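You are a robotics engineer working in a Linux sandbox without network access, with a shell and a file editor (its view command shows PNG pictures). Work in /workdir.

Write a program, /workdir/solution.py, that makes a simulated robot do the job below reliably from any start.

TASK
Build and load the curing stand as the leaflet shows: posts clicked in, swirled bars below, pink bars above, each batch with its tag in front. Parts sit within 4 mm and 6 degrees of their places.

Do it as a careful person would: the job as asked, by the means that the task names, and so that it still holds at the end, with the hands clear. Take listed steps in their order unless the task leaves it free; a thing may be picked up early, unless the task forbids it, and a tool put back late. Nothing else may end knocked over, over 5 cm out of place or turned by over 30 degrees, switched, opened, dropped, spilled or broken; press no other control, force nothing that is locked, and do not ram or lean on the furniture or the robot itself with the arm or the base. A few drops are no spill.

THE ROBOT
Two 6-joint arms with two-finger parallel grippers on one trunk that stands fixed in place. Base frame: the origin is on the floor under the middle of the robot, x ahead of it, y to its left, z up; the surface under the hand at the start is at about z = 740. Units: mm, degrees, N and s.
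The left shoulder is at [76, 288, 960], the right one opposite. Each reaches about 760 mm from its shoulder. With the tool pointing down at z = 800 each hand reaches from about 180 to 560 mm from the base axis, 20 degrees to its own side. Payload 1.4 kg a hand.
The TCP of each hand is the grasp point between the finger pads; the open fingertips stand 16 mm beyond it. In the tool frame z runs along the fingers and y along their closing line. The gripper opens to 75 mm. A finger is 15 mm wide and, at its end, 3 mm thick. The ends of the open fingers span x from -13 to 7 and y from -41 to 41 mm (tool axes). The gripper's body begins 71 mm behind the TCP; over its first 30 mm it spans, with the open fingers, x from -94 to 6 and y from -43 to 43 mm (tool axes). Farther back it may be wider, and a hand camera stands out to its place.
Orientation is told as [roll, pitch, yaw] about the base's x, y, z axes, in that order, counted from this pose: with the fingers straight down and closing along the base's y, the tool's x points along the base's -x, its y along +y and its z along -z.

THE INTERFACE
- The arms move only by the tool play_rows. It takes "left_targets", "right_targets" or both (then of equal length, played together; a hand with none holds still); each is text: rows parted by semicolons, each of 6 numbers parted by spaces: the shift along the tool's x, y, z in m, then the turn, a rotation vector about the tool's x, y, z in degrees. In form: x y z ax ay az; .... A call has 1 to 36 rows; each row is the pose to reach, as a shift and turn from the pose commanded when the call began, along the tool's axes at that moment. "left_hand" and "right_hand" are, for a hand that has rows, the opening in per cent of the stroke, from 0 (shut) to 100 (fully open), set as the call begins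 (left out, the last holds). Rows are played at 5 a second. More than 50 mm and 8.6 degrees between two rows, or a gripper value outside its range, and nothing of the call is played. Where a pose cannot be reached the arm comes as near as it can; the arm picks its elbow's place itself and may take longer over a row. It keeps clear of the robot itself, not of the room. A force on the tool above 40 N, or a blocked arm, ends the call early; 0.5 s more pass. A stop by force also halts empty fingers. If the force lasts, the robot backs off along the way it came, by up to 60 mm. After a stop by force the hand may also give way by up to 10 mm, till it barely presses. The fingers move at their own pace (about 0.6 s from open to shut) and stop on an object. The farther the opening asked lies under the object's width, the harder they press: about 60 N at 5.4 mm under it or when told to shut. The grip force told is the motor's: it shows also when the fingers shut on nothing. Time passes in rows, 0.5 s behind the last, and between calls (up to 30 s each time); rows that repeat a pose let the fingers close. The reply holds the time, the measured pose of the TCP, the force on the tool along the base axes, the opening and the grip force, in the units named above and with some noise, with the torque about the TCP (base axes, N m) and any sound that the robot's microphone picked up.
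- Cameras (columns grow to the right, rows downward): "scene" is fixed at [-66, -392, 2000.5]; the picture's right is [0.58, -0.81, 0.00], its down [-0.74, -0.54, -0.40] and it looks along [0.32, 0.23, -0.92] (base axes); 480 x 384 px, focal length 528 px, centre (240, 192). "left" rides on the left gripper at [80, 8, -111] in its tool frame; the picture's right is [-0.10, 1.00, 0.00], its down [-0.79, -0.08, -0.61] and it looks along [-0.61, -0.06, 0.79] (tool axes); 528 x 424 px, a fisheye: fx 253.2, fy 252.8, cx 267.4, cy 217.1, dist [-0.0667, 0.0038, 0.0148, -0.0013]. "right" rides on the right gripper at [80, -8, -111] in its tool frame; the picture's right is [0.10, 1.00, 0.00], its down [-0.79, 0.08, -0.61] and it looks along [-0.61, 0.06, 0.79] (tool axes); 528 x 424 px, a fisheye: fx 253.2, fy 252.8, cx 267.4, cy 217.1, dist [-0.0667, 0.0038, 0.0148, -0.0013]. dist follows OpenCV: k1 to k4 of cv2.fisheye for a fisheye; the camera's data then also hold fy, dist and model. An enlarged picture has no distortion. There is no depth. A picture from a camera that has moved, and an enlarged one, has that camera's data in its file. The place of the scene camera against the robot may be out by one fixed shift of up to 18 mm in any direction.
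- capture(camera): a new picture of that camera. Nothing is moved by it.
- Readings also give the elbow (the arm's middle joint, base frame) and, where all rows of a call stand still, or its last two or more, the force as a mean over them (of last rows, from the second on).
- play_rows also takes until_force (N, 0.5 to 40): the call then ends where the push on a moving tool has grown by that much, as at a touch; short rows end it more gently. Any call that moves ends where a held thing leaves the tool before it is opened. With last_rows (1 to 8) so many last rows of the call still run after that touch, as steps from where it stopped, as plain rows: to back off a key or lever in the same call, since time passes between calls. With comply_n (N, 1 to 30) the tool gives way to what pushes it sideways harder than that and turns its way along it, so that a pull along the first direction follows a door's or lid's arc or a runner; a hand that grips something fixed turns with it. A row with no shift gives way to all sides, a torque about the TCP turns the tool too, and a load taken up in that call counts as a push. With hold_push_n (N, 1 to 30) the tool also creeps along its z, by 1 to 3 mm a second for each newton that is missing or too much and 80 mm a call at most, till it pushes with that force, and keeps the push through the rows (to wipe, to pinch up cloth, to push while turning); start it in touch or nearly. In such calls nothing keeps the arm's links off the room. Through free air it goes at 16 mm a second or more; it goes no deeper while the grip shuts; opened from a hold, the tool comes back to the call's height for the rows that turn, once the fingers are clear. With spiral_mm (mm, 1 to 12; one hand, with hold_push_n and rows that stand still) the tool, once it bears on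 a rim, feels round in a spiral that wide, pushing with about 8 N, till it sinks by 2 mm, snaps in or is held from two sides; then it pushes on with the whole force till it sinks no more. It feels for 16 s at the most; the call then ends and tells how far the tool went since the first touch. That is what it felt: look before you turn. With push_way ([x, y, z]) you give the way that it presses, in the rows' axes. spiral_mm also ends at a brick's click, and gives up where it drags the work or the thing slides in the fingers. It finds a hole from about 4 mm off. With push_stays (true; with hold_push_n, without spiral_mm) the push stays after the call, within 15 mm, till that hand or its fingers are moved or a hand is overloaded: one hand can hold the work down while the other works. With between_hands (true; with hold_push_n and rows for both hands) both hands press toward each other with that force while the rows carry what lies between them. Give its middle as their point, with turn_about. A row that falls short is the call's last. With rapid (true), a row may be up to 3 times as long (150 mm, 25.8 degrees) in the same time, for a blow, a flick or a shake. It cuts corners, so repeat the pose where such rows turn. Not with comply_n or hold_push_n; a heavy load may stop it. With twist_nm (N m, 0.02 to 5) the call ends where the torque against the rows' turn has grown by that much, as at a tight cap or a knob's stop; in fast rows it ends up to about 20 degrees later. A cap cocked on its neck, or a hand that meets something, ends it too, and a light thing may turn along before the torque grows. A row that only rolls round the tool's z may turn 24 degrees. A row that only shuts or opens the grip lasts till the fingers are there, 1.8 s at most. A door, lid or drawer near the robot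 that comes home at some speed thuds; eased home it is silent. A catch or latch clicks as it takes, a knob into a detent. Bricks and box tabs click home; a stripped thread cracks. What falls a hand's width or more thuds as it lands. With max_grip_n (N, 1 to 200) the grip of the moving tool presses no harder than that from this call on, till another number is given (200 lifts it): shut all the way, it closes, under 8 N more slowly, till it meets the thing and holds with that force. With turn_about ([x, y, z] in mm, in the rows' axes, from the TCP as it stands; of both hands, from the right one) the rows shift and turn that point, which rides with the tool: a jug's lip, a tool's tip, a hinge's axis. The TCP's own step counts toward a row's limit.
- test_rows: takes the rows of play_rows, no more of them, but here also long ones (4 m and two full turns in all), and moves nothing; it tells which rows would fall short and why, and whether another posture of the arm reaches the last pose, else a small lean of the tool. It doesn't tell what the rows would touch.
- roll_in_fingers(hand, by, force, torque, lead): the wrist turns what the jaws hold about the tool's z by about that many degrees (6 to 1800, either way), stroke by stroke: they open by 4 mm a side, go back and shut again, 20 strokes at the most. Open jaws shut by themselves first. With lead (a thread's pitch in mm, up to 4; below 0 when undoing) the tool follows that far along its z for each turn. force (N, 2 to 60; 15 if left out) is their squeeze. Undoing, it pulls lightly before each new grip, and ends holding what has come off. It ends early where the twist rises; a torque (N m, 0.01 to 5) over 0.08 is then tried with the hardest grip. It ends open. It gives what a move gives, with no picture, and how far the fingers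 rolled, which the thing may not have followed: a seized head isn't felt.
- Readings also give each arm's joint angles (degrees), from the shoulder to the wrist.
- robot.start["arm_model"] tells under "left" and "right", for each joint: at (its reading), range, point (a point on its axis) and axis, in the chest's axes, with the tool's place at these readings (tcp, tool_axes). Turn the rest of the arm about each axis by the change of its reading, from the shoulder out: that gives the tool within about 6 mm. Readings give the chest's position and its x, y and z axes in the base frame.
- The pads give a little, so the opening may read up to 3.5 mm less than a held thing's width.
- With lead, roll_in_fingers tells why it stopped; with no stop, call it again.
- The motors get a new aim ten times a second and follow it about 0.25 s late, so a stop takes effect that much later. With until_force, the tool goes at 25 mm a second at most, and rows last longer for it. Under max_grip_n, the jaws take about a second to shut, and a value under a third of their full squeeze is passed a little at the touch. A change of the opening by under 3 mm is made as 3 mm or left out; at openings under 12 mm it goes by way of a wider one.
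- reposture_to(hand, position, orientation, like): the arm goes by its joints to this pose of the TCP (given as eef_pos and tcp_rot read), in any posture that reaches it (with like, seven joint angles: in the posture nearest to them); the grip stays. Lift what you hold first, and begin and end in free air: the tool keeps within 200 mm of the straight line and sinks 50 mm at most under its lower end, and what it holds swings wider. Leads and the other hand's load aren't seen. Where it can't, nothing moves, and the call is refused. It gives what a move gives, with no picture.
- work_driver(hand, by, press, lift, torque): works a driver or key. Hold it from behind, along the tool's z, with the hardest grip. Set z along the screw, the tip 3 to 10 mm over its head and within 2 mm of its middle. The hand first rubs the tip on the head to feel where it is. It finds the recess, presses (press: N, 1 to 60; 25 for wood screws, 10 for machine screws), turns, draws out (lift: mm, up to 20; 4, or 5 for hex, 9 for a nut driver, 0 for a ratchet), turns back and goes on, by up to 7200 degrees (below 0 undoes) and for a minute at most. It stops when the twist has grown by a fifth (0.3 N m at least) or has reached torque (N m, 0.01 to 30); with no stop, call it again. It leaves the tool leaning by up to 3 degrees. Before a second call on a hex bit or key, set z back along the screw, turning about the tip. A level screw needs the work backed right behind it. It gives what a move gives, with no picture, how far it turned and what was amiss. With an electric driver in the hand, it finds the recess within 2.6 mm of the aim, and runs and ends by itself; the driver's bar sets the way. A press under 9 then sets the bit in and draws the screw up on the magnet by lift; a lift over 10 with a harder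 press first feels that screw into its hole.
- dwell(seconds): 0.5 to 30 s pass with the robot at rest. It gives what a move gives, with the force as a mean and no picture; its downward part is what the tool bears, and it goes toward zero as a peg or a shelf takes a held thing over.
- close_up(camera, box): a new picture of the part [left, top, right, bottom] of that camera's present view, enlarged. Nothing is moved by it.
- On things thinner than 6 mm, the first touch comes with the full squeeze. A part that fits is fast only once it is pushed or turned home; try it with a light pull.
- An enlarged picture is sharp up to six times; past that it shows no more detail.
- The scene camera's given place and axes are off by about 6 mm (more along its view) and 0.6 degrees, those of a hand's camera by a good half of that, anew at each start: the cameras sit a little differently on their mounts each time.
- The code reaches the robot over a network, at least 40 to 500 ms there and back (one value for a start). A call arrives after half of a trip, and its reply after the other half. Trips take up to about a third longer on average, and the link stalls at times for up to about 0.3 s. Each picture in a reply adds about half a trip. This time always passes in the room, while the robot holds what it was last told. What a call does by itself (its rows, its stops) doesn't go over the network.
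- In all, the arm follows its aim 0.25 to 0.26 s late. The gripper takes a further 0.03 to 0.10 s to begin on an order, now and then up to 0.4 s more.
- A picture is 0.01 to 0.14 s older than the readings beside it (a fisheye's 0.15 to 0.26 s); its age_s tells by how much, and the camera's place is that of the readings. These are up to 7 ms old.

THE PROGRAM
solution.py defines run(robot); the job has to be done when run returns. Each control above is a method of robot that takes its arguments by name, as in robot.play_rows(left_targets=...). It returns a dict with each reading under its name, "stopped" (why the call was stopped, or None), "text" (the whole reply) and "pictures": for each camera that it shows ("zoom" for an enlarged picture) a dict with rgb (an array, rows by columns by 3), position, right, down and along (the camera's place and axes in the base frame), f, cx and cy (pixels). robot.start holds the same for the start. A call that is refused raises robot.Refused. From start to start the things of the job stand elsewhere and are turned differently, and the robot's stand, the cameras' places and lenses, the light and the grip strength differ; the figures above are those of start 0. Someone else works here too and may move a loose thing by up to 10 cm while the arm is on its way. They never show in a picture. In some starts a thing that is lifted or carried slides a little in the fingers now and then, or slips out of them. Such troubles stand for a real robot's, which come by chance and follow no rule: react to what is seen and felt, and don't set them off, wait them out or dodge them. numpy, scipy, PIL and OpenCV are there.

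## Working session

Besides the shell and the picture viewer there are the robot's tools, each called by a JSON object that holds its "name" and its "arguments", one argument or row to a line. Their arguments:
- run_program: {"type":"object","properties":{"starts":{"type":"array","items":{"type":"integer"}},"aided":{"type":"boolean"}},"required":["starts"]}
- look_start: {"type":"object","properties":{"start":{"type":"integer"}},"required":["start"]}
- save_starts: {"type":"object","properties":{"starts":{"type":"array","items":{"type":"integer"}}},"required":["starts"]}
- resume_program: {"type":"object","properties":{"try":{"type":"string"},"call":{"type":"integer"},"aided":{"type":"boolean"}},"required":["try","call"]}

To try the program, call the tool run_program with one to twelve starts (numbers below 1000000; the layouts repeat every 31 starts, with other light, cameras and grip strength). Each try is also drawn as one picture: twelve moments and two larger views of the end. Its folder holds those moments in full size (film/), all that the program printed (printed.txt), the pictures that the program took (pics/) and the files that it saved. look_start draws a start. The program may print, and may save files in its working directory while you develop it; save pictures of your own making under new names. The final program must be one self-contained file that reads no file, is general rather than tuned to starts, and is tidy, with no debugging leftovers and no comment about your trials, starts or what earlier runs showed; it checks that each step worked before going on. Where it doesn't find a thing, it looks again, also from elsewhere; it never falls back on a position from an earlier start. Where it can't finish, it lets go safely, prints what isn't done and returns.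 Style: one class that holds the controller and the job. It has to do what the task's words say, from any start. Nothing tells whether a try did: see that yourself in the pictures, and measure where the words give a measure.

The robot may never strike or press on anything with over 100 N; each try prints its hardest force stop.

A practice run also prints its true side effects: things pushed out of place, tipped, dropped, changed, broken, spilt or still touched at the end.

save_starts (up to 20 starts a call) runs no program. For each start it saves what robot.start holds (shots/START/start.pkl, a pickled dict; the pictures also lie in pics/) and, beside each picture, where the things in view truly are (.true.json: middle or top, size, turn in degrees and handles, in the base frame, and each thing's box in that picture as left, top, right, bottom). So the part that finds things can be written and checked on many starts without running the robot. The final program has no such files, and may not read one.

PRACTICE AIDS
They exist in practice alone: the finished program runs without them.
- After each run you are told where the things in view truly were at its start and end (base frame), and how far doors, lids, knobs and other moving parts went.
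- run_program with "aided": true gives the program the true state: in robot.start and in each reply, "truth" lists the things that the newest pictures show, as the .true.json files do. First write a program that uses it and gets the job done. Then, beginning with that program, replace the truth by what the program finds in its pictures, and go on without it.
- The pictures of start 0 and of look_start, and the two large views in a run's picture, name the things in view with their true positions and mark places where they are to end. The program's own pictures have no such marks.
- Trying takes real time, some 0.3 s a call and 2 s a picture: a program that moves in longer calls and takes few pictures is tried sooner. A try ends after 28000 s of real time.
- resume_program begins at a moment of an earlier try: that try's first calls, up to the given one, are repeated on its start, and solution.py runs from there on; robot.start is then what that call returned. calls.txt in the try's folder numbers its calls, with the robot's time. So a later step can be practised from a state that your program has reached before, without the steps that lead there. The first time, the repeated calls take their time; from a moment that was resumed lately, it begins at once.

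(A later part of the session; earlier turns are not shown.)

```bash
cd /workdir && cat parts/d_moving.py parts/e_job.py
```

```text
    # ------------------------------------------------------------ moving

    def note(self, *words):
        pass

    def play(self, hand, aims, opening=None, **options):
        """Commands the tool through the poses, one to a row; False where the robot stopped on the way.

        Poses that would graze the trunk are shifted ahead, the farther the more often the robot has balked at them."""
        skin_points = hand_points(round(max(self.opening(hand), opening or 0)))
        if opening is not None:
            options[hand + '_hand'] = float(np.clip(opening / 0.75, 0, 100))
        aims, berth = list(aims), 1.0
        for _ in range(len(aims) // 12 + 6):
            path = [self.aim[hand]]
            while aims and len(path) <= 36:
                step = offset(path[-1], aims[0])
                share = 1 / (int(max(np.linalg.norm(step[:3]) / 38, np.linalg.norm(step[3:]) / 8.3)) + 1)
                aim = aims.pop(0) if share == 1 else nudged(path[-1], share * step)
                path.append(pose((intrusion(apply(aim, skin_points), berth), 0, 0)) @ aim)
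            rows = [offset(np.eye(4), inv(path[0]) @ aim) * [1e-3, 1e-3, 1e-3, 1, 1, 1] for aim in path[1:]]
            options[hand + '_targets'] = ';'.join(' '.join('%.5f' % v for v in row) for row in rows)
            self.reply = self.robot.play_rows(**options)
            short = re.search(r'out of reach.*?row (\d+)', self.reply['text'])
            way = np.linalg.norm(offset(path[0], path[-1]) * [1, 1, 1, 3, 3, 3])
            self.aim[hand], self.aim_doubt[hand] = path[-1], self.aim_doubt[hand] + LOST_AIM * (0.002 + way / 4000)
            if short or self.reply['stopped']:
                self.aim[hand], self.aim_doubt[hand] = self.reading(hand), 4 * LOST_AIM
            if 'heard' in self.reply['text'] or self.reply['stopped']:
                self.note('STOP', self.reply['stopped'], [l for l in self.reply['text'].split('\n') if 'heard' in l], self.opening(hand))
            self.check_hold(hand)
            if self.reply['stopped']:
                return False
            if short:
                self.note('SHORT', len(path) - 1, [l[55:] for l in self.reply['text'].split('\n') if 'out of reach' in l])
                self.renew_aim(hand)
                aims, berth = path[int(short[1]) + 2:] + aims, min(berth + 1.5, 4)
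            if not aims:
                break
        return True

    def renew_aim(self, hand):
        """Commands the pose that the arm has, so that the commanded pose is known again after a row has fallen short."""
        with suppress(self.robot.Refused):
            r = self.robot.reposture_to(hand=hand, position=self.reply[hand + '_eef_pos'], orientation=self.reply[hand + '_tcp_rot'],
                                    like=self.reply[hand + '_joint angles'])
            self.note('renew', np.subtract(r[hand + '_eef_pos'], self.reply[hand + '_eef_pos']), r['stopped'])
            self.aim_doubt[hand] = LOST_AIM / 4

    def check_hold(self, hand):
        part = self.held(hand)
        if part and (self.opening(hand) < 0.5 * part.style.width or 'left the tool' in (self.reply['stopped'] or '')):
            part.T, part.hand = self.true_pose(hand) @ part.grip, None
            raise Trouble('the %s slipped out' % part.kind, part)

    def posture(self, hand, T, least_bend=0.0):
        return joints(hand, self.read_pose(hand, T), least_bend)

    def aim_for(self, hand, q, lead=0.0, push=(0, 0, 0)):
        """The command, led by some degrees, under which the arm rests at q and pushes so with the foot of its load."""
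        part, (T, J), torque = self.held(hand), chain(hand, q), 0
        if part:
            style = part.style
            arm = T[:3, :3] @ apply(part.grip, (0, 0, -style.foot))
            torque = (np.degrees(J[:3].T) @ np.add(push, (0, 0, style.weight)) + J[3:].T @ np.cross(arm, push)) / 1000
        return chain(hand, q + lead + np.degrees(torque / STIFFNESS))[0]

    def correct_aim(self, hand, lack, scatter):
        """Learns where the commanded pose truly is from the degrees by which joints fell short of their places."""
        H, P = np.linalg.inv(chain(hand, self.angles(hand))[1]), self.aim_doubt[hand]
        gain = P @ H.T @ np.linalg.inv(H @ P @ H.T + np.diag(scatter ** 2))
        change = gain @ lack
        change /= max(np.abs(change / np.sqrt(P.diagonal())).max() / 2.5, 1)
        self.aim[hand], self.aim_doubt[hand] = nudged(self.aim[hand], -change), P - gain @ H @ P

    def glide(self, hand, targets, pace=35.0, opening=None, by_joints=False, push=(0, 0, 0)):
        """Moves the tool through true poses, on straight lines or by its joints, leading each by its friction.

        The joints turn slowly on short ways, which lead close to things, since they do not all lag alike."""
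        corners = [self.reading(hand)] + [self.read_pose(hand, T) for T in targets]
        mark, sense, aims = joints(hand, corners[0]), np.zeros(6), []
        for A, B in zip(corners, corners[1:]):
            step, a, b = offset(A, B), joints(hand, A), joints(hand, B)
            rate = 1.3 if not by_joints else 7 if np.linalg.norm(step[:2]) > 60 else 3.5
            n = int(1.5 * max(np.linalg.norm(step[:3]) / pace, np.linalg.norm(step[3:]) / 6, np.abs(b - a).max() / rate)) + 2
            for u in np.minimum(np.arange(1, n + 2) / n, 1):
                u = u * u * (3 - 2 * u)
                q = a + u * (b - a) if by_joints else joints(hand, nudged(A, step * u))
                moved = np.abs(q - mark) > 0.06
                sense, mark = np.where(moved, np.sign(q - mark), sense), np.where(moved, q, mark)
                aims.append(self.aim_for(hand, q, sense * friction(q), push))
        arrived = self.play(hand, aims, opening)
        self.note('glide', hand, offset(corners[-1], self.reading(hand)), 'q', q, q - self.angles(hand), sense)
        if arrived and by_joints and 'out of reach' not in self.reply['text']:
            self.correct_aim(hand, q - self.angles(hand), np.where(sense, 0.2, 0.8))
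        return arrived

    def misses(self, hand, goal, tip, swing):
        """The miss of a point of the tool from its place in the read pose goal, and the joints' effect on it.

        With swing the sideways miss is taken from the arc that the shoulder alone would describe."""
        now, J = self.reading(hand), chain(hand, self.angles(hand))[1]
        rows = riding(now[:3, :3] @ tip)
        arc = rows[:3] @ J[:, 1]
        rows[:2] -= swing * np.outer(arc[:2] / arc[2], rows[2])
        return rows @ offset(now, goal), rows @ J

    def pulse(self, hand, step):
        """Turns the joints by a small step with a short pulse, after which friction holds them."""
        q = self.angles(hand)
        pulse = np.sign(step) * (friction(q) + self.stickiness[hand]) + step / PULSE_GAIN
        if not self.play(hand, [self.aim_for(hand, q, pulse)] * 2 + [self.aim_for(hand, q + step)]):
            return False
        lack = (q + step - self.angles(hand)) / PULSE_GAIN
        self.pulsed(hand, q, step, pulse)
        self.correct_aim(hand, lack, np.where(step, 0.3 + 0.5 * np.abs(step), 1.5))
        self.stickiness[hand] = np.clip(self.stickiness[hand] + 0.25 * np.clip(lack * np.sign(step), -0.4, 0.4), -0.4, 0.6)
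        return True

    def shoulder_turn(self, hand, q, height):
        """The step of the joints that lifts the tool by the shoulder alone."""
        return np.eye(6)[1] * height / chain(hand, q)[1][2, 1]

    def trim(self, hand, T, slack, tip=PAD, swing=False, pulses=20):
        """Pulses the joints until the tool is at a true pose.

        All joints make the rough steps; the light ones of the wrist make the fine ones."""
        goal, trace = self.read_pose(hand, T), []
        for _ in range(pulses):
            miss, J = self.misses(hand, goal, tip, swing)
            share = np.abs(miss) / slack
            trace.append('%.1f%s' % (share.max(), 'xyzrpw'[share.argmax()]))
            if share.max() < 1:
                break
            if share[2:5].max() > 1 or np.abs(miss[:2]).max() > 2.2:
                J = J / [[1.5], [1.5], [2], [0.5], [0.5], [0.5]]
                step = np.linalg.solve(J.T @ J + 0.3 * np.eye(6), J.T @ (miss / [1.5, 1.5, 2, 0.5, 0.5, 0.5]))
                step[np.abs(step) < 0.15] = 0
                trace[-1] += '*'
            else:
                step = np.r_[0, 0, 0, np.linalg.solve(J[[0, 1, 5], 3:], (miss * (share > 0.6))[[0, 1, 5]])]
                step[np.abs(step) < 0.3 * np.abs(step).max()] = 0
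            if not self.pulse(hand, step / max(np.abs(step).max() / 1.5, 1)):
                break
        self.note('trim', hand, ' '.join(trace), offset(goal, self.reading(hand)), 'st', self.stickiness[hand])

    def pulsed(self, *a):
        pass

    def swung(self, hand, T, height):
        """The true pose that lies so much higher than T by a turn of the shoulder alone."""
        q = self.posture(hand, T)
        return self.true_pose(hand, chain(hand, q + self.shoulder_turn(hand, q, height))[0])

    def swing(self, hand, height):
        """Raises or lowers the tool by the shoulder alone: friction holds the other joints, so the way is exact."""
        q = self.angles(hand)
        turn = self.shoulder_turn(hand, q, height)
        lead = np.sign(turn) * friction(q)
        return self.play(hand, [self.aim_for(hand, q, lead + u * turn) for u in (0.3, 0.55, 0.75, 0.9, 1, 1)])

    def press(self, hand, q, forces):
        """Pushes straight down from the posture q with one force after the other."""
        return self.play(hand, [self.aim_for(hand, q, push=(0, 0, -force)) for force in forces])

    def set_fingers(self, hand, opening, force=None):
        options = {} if force is None else {'max_grip_n': force}
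        self.play(hand, [self.aim[hand]] * (2 if opening else 6), opening, **options)

    # ------------------------------------------------------------ finding a way

    def reaches(self, hand, T, margin=6.0):
        return joint_margin(self.posture(hand, T)) >= margin

    def obstacles(self, but=None):
        return solids([(part.T, HULLS[part.kind]) for part in self.parts
                       if part.T is not None and part.hand is None and part is not but] + self.keep_out)

    def clearance(self, hand, T, carried, obstacles, berth=0.0):
        """How far points carried by the tool at T stay from the obstacles, and from a berth round the robot."""
        points = apply(T, carried)
        room = gap(points, obstacles)
        return min(room, gap(apply(self.read_pose(hand, T), carried), ROBOT) - berth) if points[:, 0].min() < 210 else room

    def route(self, hand, start, goal, carried, obstacles):
        """The corners of a clear and low way by the joints from start to goal; None if there is none.

        It passes higher than a bar stands and keeps 14 mm from everything, except near its ends."""
        ends = [(T[:3, 3], min(self.clearance(hand, T, carried, obstacles) - 2.5, 1.5)) for T in (start, goal)]

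        def tool_at(q):
            return self.true_pose(hand, chain(hand, q)[0])

        def passable(a, b):
            step = offset(tool_at(a), tool_at(b))
            n = int(max(np.linalg.norm(step[:3]) / 10, np.linalg.norm(step[3:]) / 4)) + 1
            for k in sorted(range(1, n + 1), key=lambda k: k % 4):
                T = tool_at(a + (b - a) * k / n)
                needed = min(14, *(least + 0.2 * np.linalg.norm(T[:2, 3] - p[:2]) for p, least in ends))
                if self.clearance(hand, T, carried, obstacles) < needed:
                    return False
            return True

        def lifts(T, height):
            """Postures over T at a height: straight up, or leaning or drawn aside, as far as the arm reaches.

            The shoulder had best turn plainly one way on the descent, or its friction is not foreseen."""
            outward, low = unit((T[:3, 3] - shoulder(hand)) * [1, 1, 0]), self.posture(hand, T)
            ahead, lean = np.eye(6)[0], np.r_[0, 0, 0, np.cross(outward, [0, 0, 1])]
            for step in (0 * lean, 15 * lean, 30 * ahead, -30 * ahead, 30 * lean, 15 * lean - 40 * ahead, 70 * ahead):
                q = self.posture(hand, nudged(raised(T, max(height - T[2, 3], 0)), step), 24).clip(JOINT_LOW, JOINT_HIGH)
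                plain = np.r_[q[0], low[1] - 4, q[2:]]
                if height > T[2, 3] + 20 and abs(low[1] - q[1]) < 4 and passable(low, plain):
                    yield plain
                if passable(low, q):
                    yield q

        heights = [start[2, 3], goal[2, 3]]
        if np.linalg.norm(offset(start, goal)[:2]) > 40:
            heights += [TABLE + 2 * BAR[2] + 10 - (carried @ T[2, :3]).min() for T in (start, goal)]
        for height in np.arange(min(max(heights), 1000), 1030, 20):
            ups = list(islice(lifts(start, height), 3))
            for down in islice(lifts(goal, height), 3 if ups else 0):
                for up in ups:
                    if passable(up, down):
                        corners = [start, tool_at(up), tool_at(down), goal]
                        return [B for A, B in zip(corners, corners[1:]) if np.abs(offset(A, B)).max() > 1] or [goal]
        return None

    def held(self, hand):
        return next((part for part in self.parts if part.hand == hand), None)

    @staticmethod
    def loaded_hand(part, grip):
        """Points on the skin of the hand and of the part that it holds."""
        return np.vstack([hand_points(part.style.width)] + [apply(grip, skin(low, high, 14)) for low, high in BOXES[part.kind]])

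    def travel(self, hand, goal, opening=None):
        """Takes the tool, with what it holds, round everything to a true pose."""
        other = 'left' if hand == 'right' else 'right'
        if np.linalg.norm(self.true_pose(other)[:3, 3] - REST[other][:3, 3]) > 40 and goal is not REST[hand]:
            self.travel(other, REST[other])
        if opening and opening < self.opening(hand) - 3:
            self.set_fingers(hand, opening)
        part = self.held(hand)
        carried = self.loaded_hand(part, part.grip) if part else hand_points(opening or round(self.opening(hand)))
        corners = self.route(hand, self.true_pose(hand), goal, carried, self.obstacles())
        if corners is None:
            raise Trouble('the %s hand finds no clear way' % hand)
        if not self.glide(hand, corners, 30 if part else 40, opening, by_joints=True):
            raise Trouble('the %s hand was stopped: %s' % (hand, self.reply['stopped']))
    # ------------------------------------------------------------ finding the parts

    def look_from(self, hand, place, yaw=0.0, tilt=0.0, opening=None):
        """A view from a place, or from the nearest one toward the resting place that the arm reaches."""
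        T = pose(place, tool_turn(yaw, tilt))
        for _ in range(40):
            if self.reaches(hand, T, 8):
                break
            T = nudged(T, np.r_[8 * unit((REST[hand][:3, 3] - T[:3, 3]) * [1, 1, 0]), 0, 0, 0])
        self.travel(hand, T, opening)
        return self.capture(hand)

    def survey_shelves(self, hand):
        first = self.view_from(hand, self.robot.start['pictures'][hand])
        first.opening = self.robot.start[hand + '_opening']
        middle = 0.0 if self.bottom.T is None else self.bottom.T[1, 3]
        for x, y in ((340, 50), (320, -70), (320, 160), (400, 50), (270, 50)):
            view = self.look_from(hand, (x, middle + y * SIDE[hand], 985), opening=75)
            self.calibrate([first, view])
            self.adopt(view, self.find_shelves(view))
            if view.support.get('bottom shelf', 0) > 0.7 and self.green.T is not None:
                return
        raise Trouble('the shelves were not found')

    def survey_rack(self, hand):
        for x, y in ((45, 70), (20, 0), (60, 130)):
            view = self.look_from(hand, (*apply(self.bottom.T, (x, y * SIDE[hand], 0))[:2], 915), tilt=22)
            self.register(view)
            if self.rack.T is None and (guess := self.find_rack(view)):
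                self.adopt(view, guess)
            if self.rack.T is not None:
                return view
        raise Trouble('the rack was not found')

    def survey_bars(self, kind, hand):
        """Looks along the table on the hand's side, and further afield while bars are missing."""
        bars, views = [part for part in self.parts if plain(part.kind) == kind and not part.done], []
        for bar in bars:
            bar.T = bar.stripes = None
        for y, xs in ((215, (70, -60, -180)), (310, (-150, -30, 70)), (120, (100, -30, -160))):
            for x in xs:
                place = self.bottom.T[:2, 3] + (x, y * SIDE[hand])
                views.append(self.look_from(hand, (*place, 915 if y > 200 else 960), -80 * SIDE[hand], opening=75))
                self.register(views[-1])
            for wanted in [kind] + ['flat ' + kind] * (len(views) > 3):
                start, core = pose((410, self.bottom.T[1, 3] + (y + 35) * SIDE[hand], TABLE + STYLES[wanted].foot)), BOXES[wanted][0, 1] - 3
                for support, seen, T in self.candidates(views, wanted, start, (270, 150), 2.5 * LYING * [1, 1, 1, 1, 1, 5]) if bars else ():
                    if bars and seen == wanted and not self.occupied(apply(T, lattice(-core, core, 12))):
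                        self.note('bar', wanted, support, T[:2, 3], heading(T))
                        self.rename(bars[-1], wanted)
                        self.set_at(bars.pop(), self.table, T)
            if not bars:
                return
        raise Trouble('a %s was not found' % kind, bars[0])

    def views_round(self, hand, place, distance):
        """Views toward a place and round it, from farther off or leaning where there is no room or reach above it."""
        bearing = np.degrees(np.arctan2(*(place - shoulder(hand))[1::-1]))
        for x, y, turn in ((0, 0, 0), (0, 70, -45), (0, -70, 45), (70, 0, 0), (-70, 0, 0)):
            tools = (pose(place + (x, y, 0), tool_turn(bearing + turn, tilt)) @ pose((0, 0, -distance - more))
                     for more, tilt in product((0, 40, 80), (0, -10, 10, -20, 20, 30, 40, 50)))
            tool = next((T for T in tools if self.reaches(hand, T) and self.clearance(hand, T, hand_points(75), self.obstacles()) > 18), None)
            if tool is not None:
                self.travel(hand, tool, None if self.held(hand) else 75)
                yield self.look(hand)

    def refind_mark(self, mark, hand):
        """Looks for a shelf or the rack that has been moved or has fallen."""
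        others = [other.T[:3, 3] for other in self.marks if other is not mark]
        levels = [TABLE + (RACK[2] if mark is self.rack else 0)]
        if mark is self.green and mark.T[2, 3] > TABLE + POST_BODY:
            levels.append(TABLE + SHELF_TOP + POST_BODY)
        for view in self.views_round(hand, mark.T[:3, 3], 235):
            if view.support.get(mark.kind, 0) < 0.75:
                trials = [T for z in levels for T in self.search([view], mark.kind, pose((*mark.T[:2, 3], z), rz(heading(mark.T))),
                                                                 (200, 140), np.arange(-45, 46, 3), 14)]
                fits = [(*self.fit([view], mark, T, [4, 4, 3, 1.5, 1.5, 1.5]), T[2, 3]) for T in trials
                        if np.linalg.norm(others - T[:3, 3], axis=1).min() > 70]
                T, support, z = max(fits, key=lambda fit: fit[1] * len(self.showing(view, mark, fit[0])) ** 0.5, default=(None, 0, 0))
                self.note('refind', mark.kind, support, None if T is None else offset(mark.T, T))
                if support > 0.5:
                    mark.T = pose((*T[:2, 3], z), rz(heading(T)))
                    self.doubt(mark, 50 * LYING, afresh=True)
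                    self.carry_along()
                    self.register(view, {mark.kind: T})
            if view.support.get(mark.kind, 0) >= 0.75:
                return
        raise Trouble('the %s was not found again' % mark.kind)

    def refind_part(self, part, hand):
        """Looks for a part that has been moved or has fallen: where it was, on the table and on the shelves."""
        if part.base is self.rack and len(part.failed) < 2:
            return self.refind_mark(self.rack, hand)
        last, views, name, loose = part.T, [], plain(part.kind), (2.5, 2.5, 4, 6, 4, 2.5)
        home, seat = (part.base, part.seat) if part.base else part.origin
        part.T = part.stripes = None
        kinds = [posture + name for posture in POSTURES] if name in SOAPS else [name] * (name != 'post')
        grounds = [(kind, self.table, TABLE, (2.5, 2.5, 0.01, 0.01, 1, 2.5)) for kind in kinds]
        if name in SOAPS:
            grounds += [(kind, shelf, shelf.T[2, 3] + z, loose) for shelf in (self.bottom, self.green) for kind, z in zip(kinds, (12, SHELF_TOP))]
        for view in self.views_round(hand, np.r_[last[:2, 3], TABLE + part.style.foot], 160):
            views.append(view)
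            if len(views) < 3:
                continue
            found = [(*self.fit(views, part, raised(home.T @ seat, z), loose), home, part.kind) for z in (0, 6)]
            for wanted, base, z, spread in grounds:
                start = pose((*last[:2, 3], z + STYLES[wanted].foot), rz(heading(last)))
                found += [(T, support - 0.08 * (base is not self.table), base, kind)
                          for support, kind, T in self.candidates(views, wanted, start, (150, 150), spread)
                          if kind == wanted and (base is self.table or (np.abs(apply(inv(base.T), T[:3, 3])[:2]) < (57, 170)).all())]
            T, support, base, kind = max(found, key=lambda item: item[1])
            self.note('refound', kind, support, T[:3, 3], heading(T), [(f[3], round(f[1], 2)) for f in found[2:]])
            if support > PROOF[name] + 0.05:
                self.rename(part, kind)
                return self.set_at(part, base, T)
        if name not in SOAPS:
            raise Trouble('the %s was not found again' % name)
        self.survey_bars(name, 'left' if name == BATCH['left'] else 'right')

    @staticmethod
    def rename(part, kind):
        if kind != part.kind:
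            part.kind, part.style, part.failed = kind, STYLES[kind], []

    def of_kind(self, kind):
        return [part for part in self.parts if part.kind == kind and part.T is not None]

    @staticmethod
    def set_in(part, base, seat):
        part.T, part.base, part.seat = base.T @ seat, base, seat

    def set_at(self, part, base, T):
        self.set_in(part, base, inv(base.T) @ T)

    def survey(self):
        rack_views = []
        self.rest()
        for hand in ('left', 'right'):
            self.survey_shelves(hand)
            rack_views.append(self.survey_rack(hand))
            if hand == 'left':
                self.pin_table()
                for y in RACK_POSTS:
                    self.set_in(self.new_part('post'), self.rack, pose((0, y, RACK[2] - 2)))
            for _ in POCKETS:
                self.new_part(BATCH[hand])
            self.survey_bars(BATCH[hand], hand)
        seats = [pose((0, y, 15)) for y in RACK_TAGS]
        face = lattice((-1.5, -20, 0), (-1.5, 20, 16), 4)
        seats.sort(key=lambda seat: np.median(self.colours(rack_views, self.rack.T @ seat, face) @ PINK[:3]))
        for kind, seat in zip(('swirl tag', 'rose tag'), seats):
            self.set_in(self.new_part(kind), self.rack, seat)
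        self.fence()

    def fence(self):
        """Keeps the hands off the leaflet, which leans back behind all the parts, and off the next workplace."""
        foot = max(self.rack.T[0, 3] + 50, *(part.T[0, 3] + 15 for part in self.parts))
        self.keep_out += [(pose((foot, self.bottom.T[1, 3], TABLE), ry(30)), np.array([((0, -300, 40), (60, 300, 330))], float)),
                         (pose(self.bottom.T[:3, 3]), np.array([((-260, -700, 0), (200, -415, 70))], float))]
```

```bash
cd /workdir && sed -n 1,300p parts/f_job.py
```

```text
    # ------------------------------------------------------------ planning a transfer

    def grasps(self, part, goal, awkward):
        """Ways to hold a part, the likeliest first; awkward ones (1 or 2) are off its middle, by the fingertips or steep.

        Each gives the hand, the part's turn at the pick and at the goal (it looks the same either way),
        the tool's pose in the part's frame, and how far the tool leans sideways at the pick."""
        def grasp(tilt, shift=(0, 0, 0), yaw=0):
            R = tool_turn(yaw, tilt)
            return pose(np.array([0, 0, part.style.height]) + shift - R @ PAD, R)

        def bearing(hand, T):
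            return np.degrees(np.arctan2(*(T[:3, 3] - shoulder(hand))[1::-1])) - heading(T)

        hands = sorted(SIDE, key=lambda hand: -SIDE[hand] * (part.T[1, 3] + goal[1, 3]))
        if part.kind == 'post':
            swings = (0, 25, -25, 50, -50)
            return [(hand, bearing(hand, part.T) + a, bearing(hand, goal) + b, grasp(tilt), 0)
                    for tilt, hand, b, a in product((43, 50) if awkward else (15, 22, 29, 36), hands, swings, swings)]
        if part.kind == 'green shelf':
            return [(hand, 0, 0, grasp(tilt, (0, 48 * SIDE[hand] if awkward else 0, 0)), 0)
                    for tilt, hand in product((10, 5, 15, 0, 20, -5), hands)]
        if part.style is FACE_STYLE:
            return [(hand, 0, 0, grasp(tilt, (0, -15, 0), 90), -lean) for lean, tilt, hand in
                    product((15, 18) if awkward else (0, 3, 6, 9, 12), (35, 40, 10, 0) if awkward == 2 else (25, 20, 30), hands)]
        if 'tag' in part.kind:
            return [(hand, 0, 0, grasp(tilt), lean) for lean, tilt, hand in
                    product((3, -3, 9, -9) if awkward else (0, 6, -6), (20, 25, 15, 30, 32.5, 35, 40), hands)]
        if part.style is not BAR_STYLE and awkward < 2:      # a fallen bar is held near the end that is to come up
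            end = goal[2, 0] * (BOXES[part.kind][0, 1, 0] - 20)
            return [(hand, flip, 0, grasp(tilt, (end, 0, 0)), lean) for lean, tilt, hand, flip in
                    product((7, -7, 12, -12) if awkward else (0,), (45, 50, 40) if end < 0 else (-30, -35, -25), hands, (0, 180))]
        shifts, tilts = [(x, 0, 9 * (awkward > 0 and part.style is not FLAT_STYLE)) for x in (0, -20, 20, -31, 31)[:1 + 2 * awkward]], (10, 20, 0, 28, -10, 35)
        if awkward == 2:
            return [(hand, flip, 0, grasp(tilt, shift), lean) for hand, lean, shift, tilt, flip in
                    product(sorted(SIDE, key=lambda hand: -SIDE[hand] * part.T[1, 3]), (17, -17, 21, -21), shifts, tilts, (0, 180))]
        return [(hand, flip, 0, grasp(tilt, shift), lean) for lean, shift, tilt, hand, flip in
                product((0, 7, -7, 14, -14), shifts, tilts, hands, (0, 180))]

    def in_reach(self, plan, spare):
        """Whether the arm reaches both ends of a plan with that much to spare."""
        pick, place, entry = self.ends(plan)
        return all(self.reaches(plan.hand, tool, margin + spare) for tool, margin in (
            (pick, 2), (place, 4), (entry, 3), (raised(pick, plan.part.style.clear), -1), (raised(entry, 15), 1)))

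    def ends(self, plan):
        """The tool's poses at the pick, at the seat and at the seat's mouth; a brushing grasp only draws its bar out."""
        if plan.brushing:
            return (plan.part.T @ plan.taking,) * 3
        return (plan.part.T @ plan.taking, plan.base.T @ plan.seat @ plan.grasp,
                plan.base.T @ self.mouth(plan.part.kind, plan.seat) @ plan.grasp)

    @staticmethod
    def leeway(plan, opening):
        """How far fingers so wide open stay from the part as they pass it, and from its neighbours."""
        points, itself = hand_points(opening), solids([(plan.part.T, BOXES[plan.part.kind])])
        tools = [raised(plan.part.T @ plan.taking, z) for z in (0, 10, 20)]
        return (min(gap(apply(T, points[points[:, 2] > 12] if plan.brushing else points), itself) for T in tools),
                gap(apply(tools[0], points[points[:, 2] > -55]), plan.others))

    def fits(self, plan, spare):
        """Whether the hand has room at both ends of a plan, with that much to spare."""
        style = plan.part.style
        return (self.leeway(plan, plan.opening)[0] >= min(2.2 + spare / 3, 3.8, style.room)
                and all(self.clearance(plan.hand, raised(T, z), hand_points(opening), plan.others, max(spare - style.room, 0)) >= min(spare, style.room)
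                        for T, opening in zip(self.ends(plan), (plan.opening, style.width + 8, style.width)) for z in (0, 15, 30)))

    def plan(self, parts, base, *seats):
        """A way to bring one of the parts to one of the seats on the base, with room to spare if there is any; else None."""
        demands = (8, 0), (5, 0), (2.5, 0), (4, 1), (2, 1), (2, 2), (0.5, 0), (0.5, 1), (0.5, 2)
        for (spare, awkward), part, seat in product(demands, parts, seats):
            style, others, brushing = part.style, self.obstacles(part), awkward == 2 and 'bar' in part.kind and part.base is self.table
            for hand, turn, end_turn, grasp, lean in self.grasps(part, base.T @ seat, awkward):
                pad = apply(grasp, PAD)
                pivot = pad - (0, 0, 14 * brushing)
                leaning = nudged(pose(pivot), np.r_[0, 0, 0, lean * np.cross(grasp[:3, 1], [0, 0, 1])]) @ pose(-pivot)
                plan = Bag(hand=hand, part=part, base=base, seat=seat @ pose(R=rz(end_turn)), turn=pose(R=rz(turn)), grasp=grasp,
                           taking=pose(R=rz(turn)) @ leaning @ grasp, spare=spare, others=others, brushing=brushing)
                ends = self.ends(plan)[:2]
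                if (any(joint_margin(joints(hand, T)) < -12 for T in ends) or any(np.allclose(plan.taking, T) for T in part.failed)
                        or not self.in_reach(plan, spare)):
                    continue
                for plan.opening in sorted(np.minimum(style.width + OPENINGS, 75), key=lambda opening: -min(self.leeway(plan, opening))):
                    if self.fits(plan, spare):
                        if brushing or self.route(hand, *(raised(T, style.depth + 10) for T in ends), self.loaded_hand(part, inv(grasp)), others):
                            self.note('plan', part.kind, part.number, hand, 'turn', turn, end_turn, 'tilt', np.degrees(np.arcsin(grasp[:3, 2] @ np.cross(grasp[:3, 1], [0, 0, 1]))), 'lean', lean, 'at', pad, 'open', plan.opening, 'spare', spare, self.leeway(plan, plan.opening), 'J3', self.posture(hand, raised(ends[0], style.clear))[2])
                            return plan
                        break
        return None

    # ------------------------------------------------------------ taking and setting parts

    def follow(self, view, part):
        """Refits a part that stands where it was last seen; False if it is not there."""
        if part.number < len(self.marks):
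            return view.support.get(part.kind, 0) > 0.7
        fits, view.tool = [], self.true_pose(view.hand)
        for wide in (1, 3):
            T, support = self.fit([view], part, part.T, part.style.spread * wide)
            self.note('follow', part.kind, part.number, offset(part.T, T), support)
            fits.append((support - 0.02 * (wide - 1), T))
            if support > 0.8:
                break
        support, T = max(fits, key=lambda fit: fit[0])
        if support <= PROOF[plain(part.kind)]:
            return False
        if part.base is self.rack:      # its seat there is known, so the fit serves this view alone
            part.T = T
        else:
            self.set_at(part, part.base, T)
        return True

    def approach(self, plan):
        """Looks at the part from just above it; False if the plan no longer suits what is seen."""
        hand, part, style = plan.hand, plan.part, plan.part.style
        self.travel(hand, raised(part.T @ plan.taking, style.clear), plan.opening)
        view = self.look(hand)
        if not self.follow(view, part):
            part.failed.append(plan.taking)
            raise Trouble('the %s is not where it was' % part.kind, part)
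        for other in self.parts:
            if other is not part and other.T is not None and other.base is self.table and np.linalg.norm(offset(other.T, part.T)[:3]) < 90:
                self.follow(view, other)
        plan.others = self.obstacles(part)
        astray, spare = offset(view.tool, raised(part.T @ plan.taking, style.clear))[:3], 0.6 * min(plan.spare, 5)
        return np.linalg.norm(astray) < 12 and self.in_reach(plan, spare) and self.fits(plan, spare)

    def check_grip(self, view, part, hanging):
        """Refits the held part: as a rule it has hardly moved; else it has turned or, if it hangs free, slid down."""
        play, start, best = part.style.play, view.tool @ part.grip, 0.5
        wide = np.maximum(3 * play, (4, 0, 0, 0, 6, 0))
        for slide, spread, enough in ((0, play, 1), (6, play, 0.88), (12, play, 0.88), (0, wide, 0.6), (10, wide, 0.6)):
            if best < enough and (hanging or not slide):
                T, support = self.fit([view], part, raised(start, -slide), spread, apply(view.tool, PAD))
                if support > best + 0.07:
                    self.note('grip', part.kind, offset(start, T), support)
                    part.grip, best = inv(view.tool) @ T, support

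    def sight(self, view, part, base, hanging=False):
        """Measures the held part and its base in one view; gives the base's pose as the tool's readings would have it."""
        view.tool = self.true_pose(part.hand)
        self.check_grip(view, part, hanging)
        under = self.fit([view], base, base.T, (1.5, 1.5, 2, 0.3, 0.3, 0.3))[0]
        if part.style.narrow:
            close, start, pad = self.enlarged(view, self.foot(part)), view.tool @ part.grip, apply(view.tool, PAD)
            T, support = self.fit([close], part, start, part.style.fine, pad)
            for shift in part.style.mixups if support < 0.8 else ():
                loose = np.maximum(part.style.fine, (1.5, 0, 1.5, 0, 1.5, 0) if part.kind == 'post' else (0, 0, 0, 0, 3, 0))
                other, share = self.fit([close], part, start @ pose(shift), loose, pad)
                T, support = (other, share) if share > support + 0.12 else (T, support)
            under = self.fit([close], base, under, (0.3, 0.3, 0.03, 0.01, 0.01, 0.02))[0]
            self.note('close', offset(view.tool @ part.grip, T), offset(base.T, under)[:3], support)
            self.zoomed(close, part, T, base, under)
            part.grip = inv(view.tool) @ T
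        return under

    def zoomed(self, *a):
        pass

    def foot(self, part):
        return apply(self.true_pose(part.hand) @ part.grip, (0, 0, -part.style.foot))

    def poise(self, plan, shift):
        """Brings the fingers over the part; where they have little leeway, a look shows whether they have come there."""
        hand, part = plan.hand, plan.part
        for _ in range(3):
            before = self.reading(hand)
            self.trim(hand, shift @ part.T @ plan.taking, 1.5 * GRASP_SLACK)
            if min(self.leeway(plan, plan.opening)) > 7.5 or np.linalg.norm(offset(before, self.reading(hand))[:2]) < 0.5:
                return
            if not self.follow(self.look(hand), part):
                raise Trouble('the %s is not where it was' % part.kind, part)
            self.note('poise', offset(shift @ part.T @ plan.taking, self.true_pose(hand)))

    def take(self, plan):
        hand, part, style, aside = plan.hand, plan.part, plan.part.style, np.zeros(3)

        def pick(height=0.0):
            return raised(part.T @ plan.taking, height)

        for _ in range(3):
            self.poise(plan, pose(aside + (0, 0, style.clear)))
            self.glide(hand, [raised(self.true_pose(hand), pick()[2, 3] - self.true_pose(hand)[2, 3])], 15)
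            miss, across = offset(pick(), self.true_pose(hand)), unit(pick()[:3, 1] * [1, 1, 0])
            if miss[2] < 9:
                break
            self.note('BLOCKED', miss)
            aside = across * np.clip((aside - 0.6 * miss[:3]) @ across, -3, 3)
            self.glide(hand, [pose(aside) @ pick(style.clear)], 15)
        else:
            part.failed.append(plan.taking)
            raise Trouble('the fingers do not pass the %s' % part.kind, part)
        self.trim(hand, pick(), GRASP_SLACK, pulses=5)
        self.note('at grasp', offset(pick(), self.true_pose(hand)))
        step = offset(inv(plan.taking) @ plan.turn, inv(self.true_pose(hand)) @ part.T @ plan.turn) * [1, 0, 1, 0, 1, 0]
        self.set_fingers(hand, 0, style.force)
        self.note('closed', self.opening(hand), self.reply[hand + '_grip_force'])
        excess = self.opening(hand) - style.width
        if plan.brushing or not -0.5 * style.width < excess < (1 if 'bar' in part.kind else 2):
            if 'bar' in part.kind and part.base is self.table and -4 < excess < 8:
                self.draw_out(plan)
            part.failed.append(plan.taking)
            self.set_fingers(hand, plan.opening)
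            self.glide(hand, [pick(style.clear)], 15)
            raise Trouble('the fingers have no good hold of the %s' % part.kind, part)
        plan.source, from_table, part.origin = pick(), part.base is self.table, (part.base, part.seat)
        part.hand, part.grip, part.base, part.done = hand, nudged(inv(plan.grasp), step), None, False
        if part.kind == 'swirled bar':
            view = self.look(hand)
            if from_table:
                self.find_foot(view, part)
            self.learn_stripes(view, part)
        self.glide(hand, [raised(plan.source, style.depth + 10)], 8)

    def draw_out(self, plan):
        """Shifts a bar that leaning fingers pinch askew away from the trunk, to where it can be taken squarely."""
        hand, bar, start = plan.hand, plan.part, self.true_pose(plan.hand)
        carried = np.r_[self.loaded_hand(bar, inv(start) @ bar.T), hand_points(plan.opening)]
        far = next((x for x in (30, 22, 15, 10) if gap(apply(pose((x, 0, 8)) @ start, carried), plan.others) > 4), 0)
        self.glide(hand, [pose(step) @ start for step in ((0, 0, 3), (far, 0, 3), (far, 0, 0))], 8)
        self.set_at(bar, self.table, pose((far, 0, 0)) @ bar.T)
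        self.note('drawn', far, self.opening(hand))

    def hover(self, part, mouth):
        """The tool's pose from which the shoulder alone would swing the held part down to a pose."""
        return self.swung(part.hand, mouth @ inv(part.grip), HOVER)

    @staticmethod
    def mouth(kind, seat):
        """Where a part enters its seat; a post leans, so that the hole's rim guides the edge of its peg."""
        style = STYLES[kind]
        if kind == 'post':
            return seat @ pose((-POST_SHORT, 0, 0), ry(POST_LEAN)) @ pose((0, 0, style.foot))
        return raised(seat, style.depth)

    def line_up(self, part, base, mouth, slack):
        """Steers the held part, by sight, over the mouth of its seat."""
        hand = part.hand
        for k in range(6):
            view = self.look(hand)
            if view.support.get(base.kind, 0) < 0.5:
                raise Trouble('the %s is not where it was' % base.kind, base)
            hover = self.hover(part, self.sight(view, part, base, True) @ mouth)
            tip = apply(part.grip, (0, 0, -part.style.foot))
            miss = self.misses(hand, self.read_pose(hand, hover), tip, True)[0]
            self.note('miss', miss)
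            if k and (np.abs(miss) < 1.3 * slack).all():
                return
            if np.linalg.norm(miss * [1, 1, 0.5, 2, 2, 2]) > 12:
                self.travel(hand, raised(hover, 6))
            else:
                self.trim(hand, hover, slack, tip, True)

    def miss(self, part, T):
        """How far the held part is from a pose by the readings."""
        return offset(T, self.true_pose(part.hand) @ part.grip)

    def land(self, part, base, mouth):
        """Swings the lined-up part down and says whether it has entered.

        Resting on the rim it is at a known height, which shows how far its distance from the camera was misjudged."""
        hand, before = part.hand, np.inf
        for _ in range(3):
            self.swing(hand, min(-7 - self.miss(part, base.T @ mouth)[2], -5))
            view = self.capture(hand)
            under = self.sight(view, part, base)
            miss = self.miss(part, under @ mouth)
            flex = miss[2] - self.miss(part, base.T @ mouth)[2]
            self.note('in', self.miss(part, base.T @ mouth), 'seen', miss, self.reply[hand + '_wrist_force'])
            if miss[2] < -3:
                return np.abs(miss[3:5]).max() < 5 and np.abs(miss[:2]).max() < (3 if part.style.narrow else 6)
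            if flex > (0.8 if part.style.narrow else 1.6) or before - 0.7 < miss[2] < 4:
                ray = self.foot(part) - (view.tool @ view.mount)[:3, 3]
                if part.style.narrow and miss[2] < 7:
                    part.grip = inv(view.tool) @ pose(-ray * miss[2] / ray[2]) @ view.tool @ part.grip
                break
            before = miss[2]
        return False

    def feel_in(self, post, place):
        """Lands the leaning post, slides it on till its peg catches in the hole and rights it; says whether it has sunk in."""
        hand = post.hand
        for _ in range(3):
            height = self.foot(post)[2] - place[2, 3]
            if height < 0.3:
                break
            self.swing(hand, -4 - height)
        q, start, ahead = self.angles(hand), self.foot(post), place[:3, 0]
        way = unit(ahead @ self.misses(hand, self.reading(hand), apply(post.grip, (0, 0, -PEG_DOWN)), False)[1][:3, 3:5])
        leads = [friction(q) * np.r_[0, 1, 0, way + 1.2 * rock * way[::-1] * [1, -1], 0] for rock in (0, 1, 1, -1, -1, 0)]
        for force in (1.0, 1.5, 2.0, 2.5, 3.0):
            self.play(hand, [self.aim_for(hand, q, lead, force * ahead - [0, 0, 3]) for lead in leads])
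            self.note('slid', force, apply(inv(place), start), (self.foot(post) - start) @ place[:3, :3])
            if (self.foot(post) - start) @ ahead > 2.5:
                break
        upright = pose(self.foot(post) + [0, 0, PEG_DOWN - 3], place[:3, :3])
        self.glide(hand, [upright @ inv(post.grip)], 2.5, push=0.5 * ahead - [0, 0, 5])
        miss = self.miss(post, self.sight(self.capture(hand), post, self.bottom) @ inv(self.bottom.T) @ place)
        self.note('in', self.miss(post, place), 'seen', miss, self.reply[hand + '_wrist_force'])
        return miss[2] < PEG_DOWN - 4 and np.linalg.norm(miss[:2]) < 5
```

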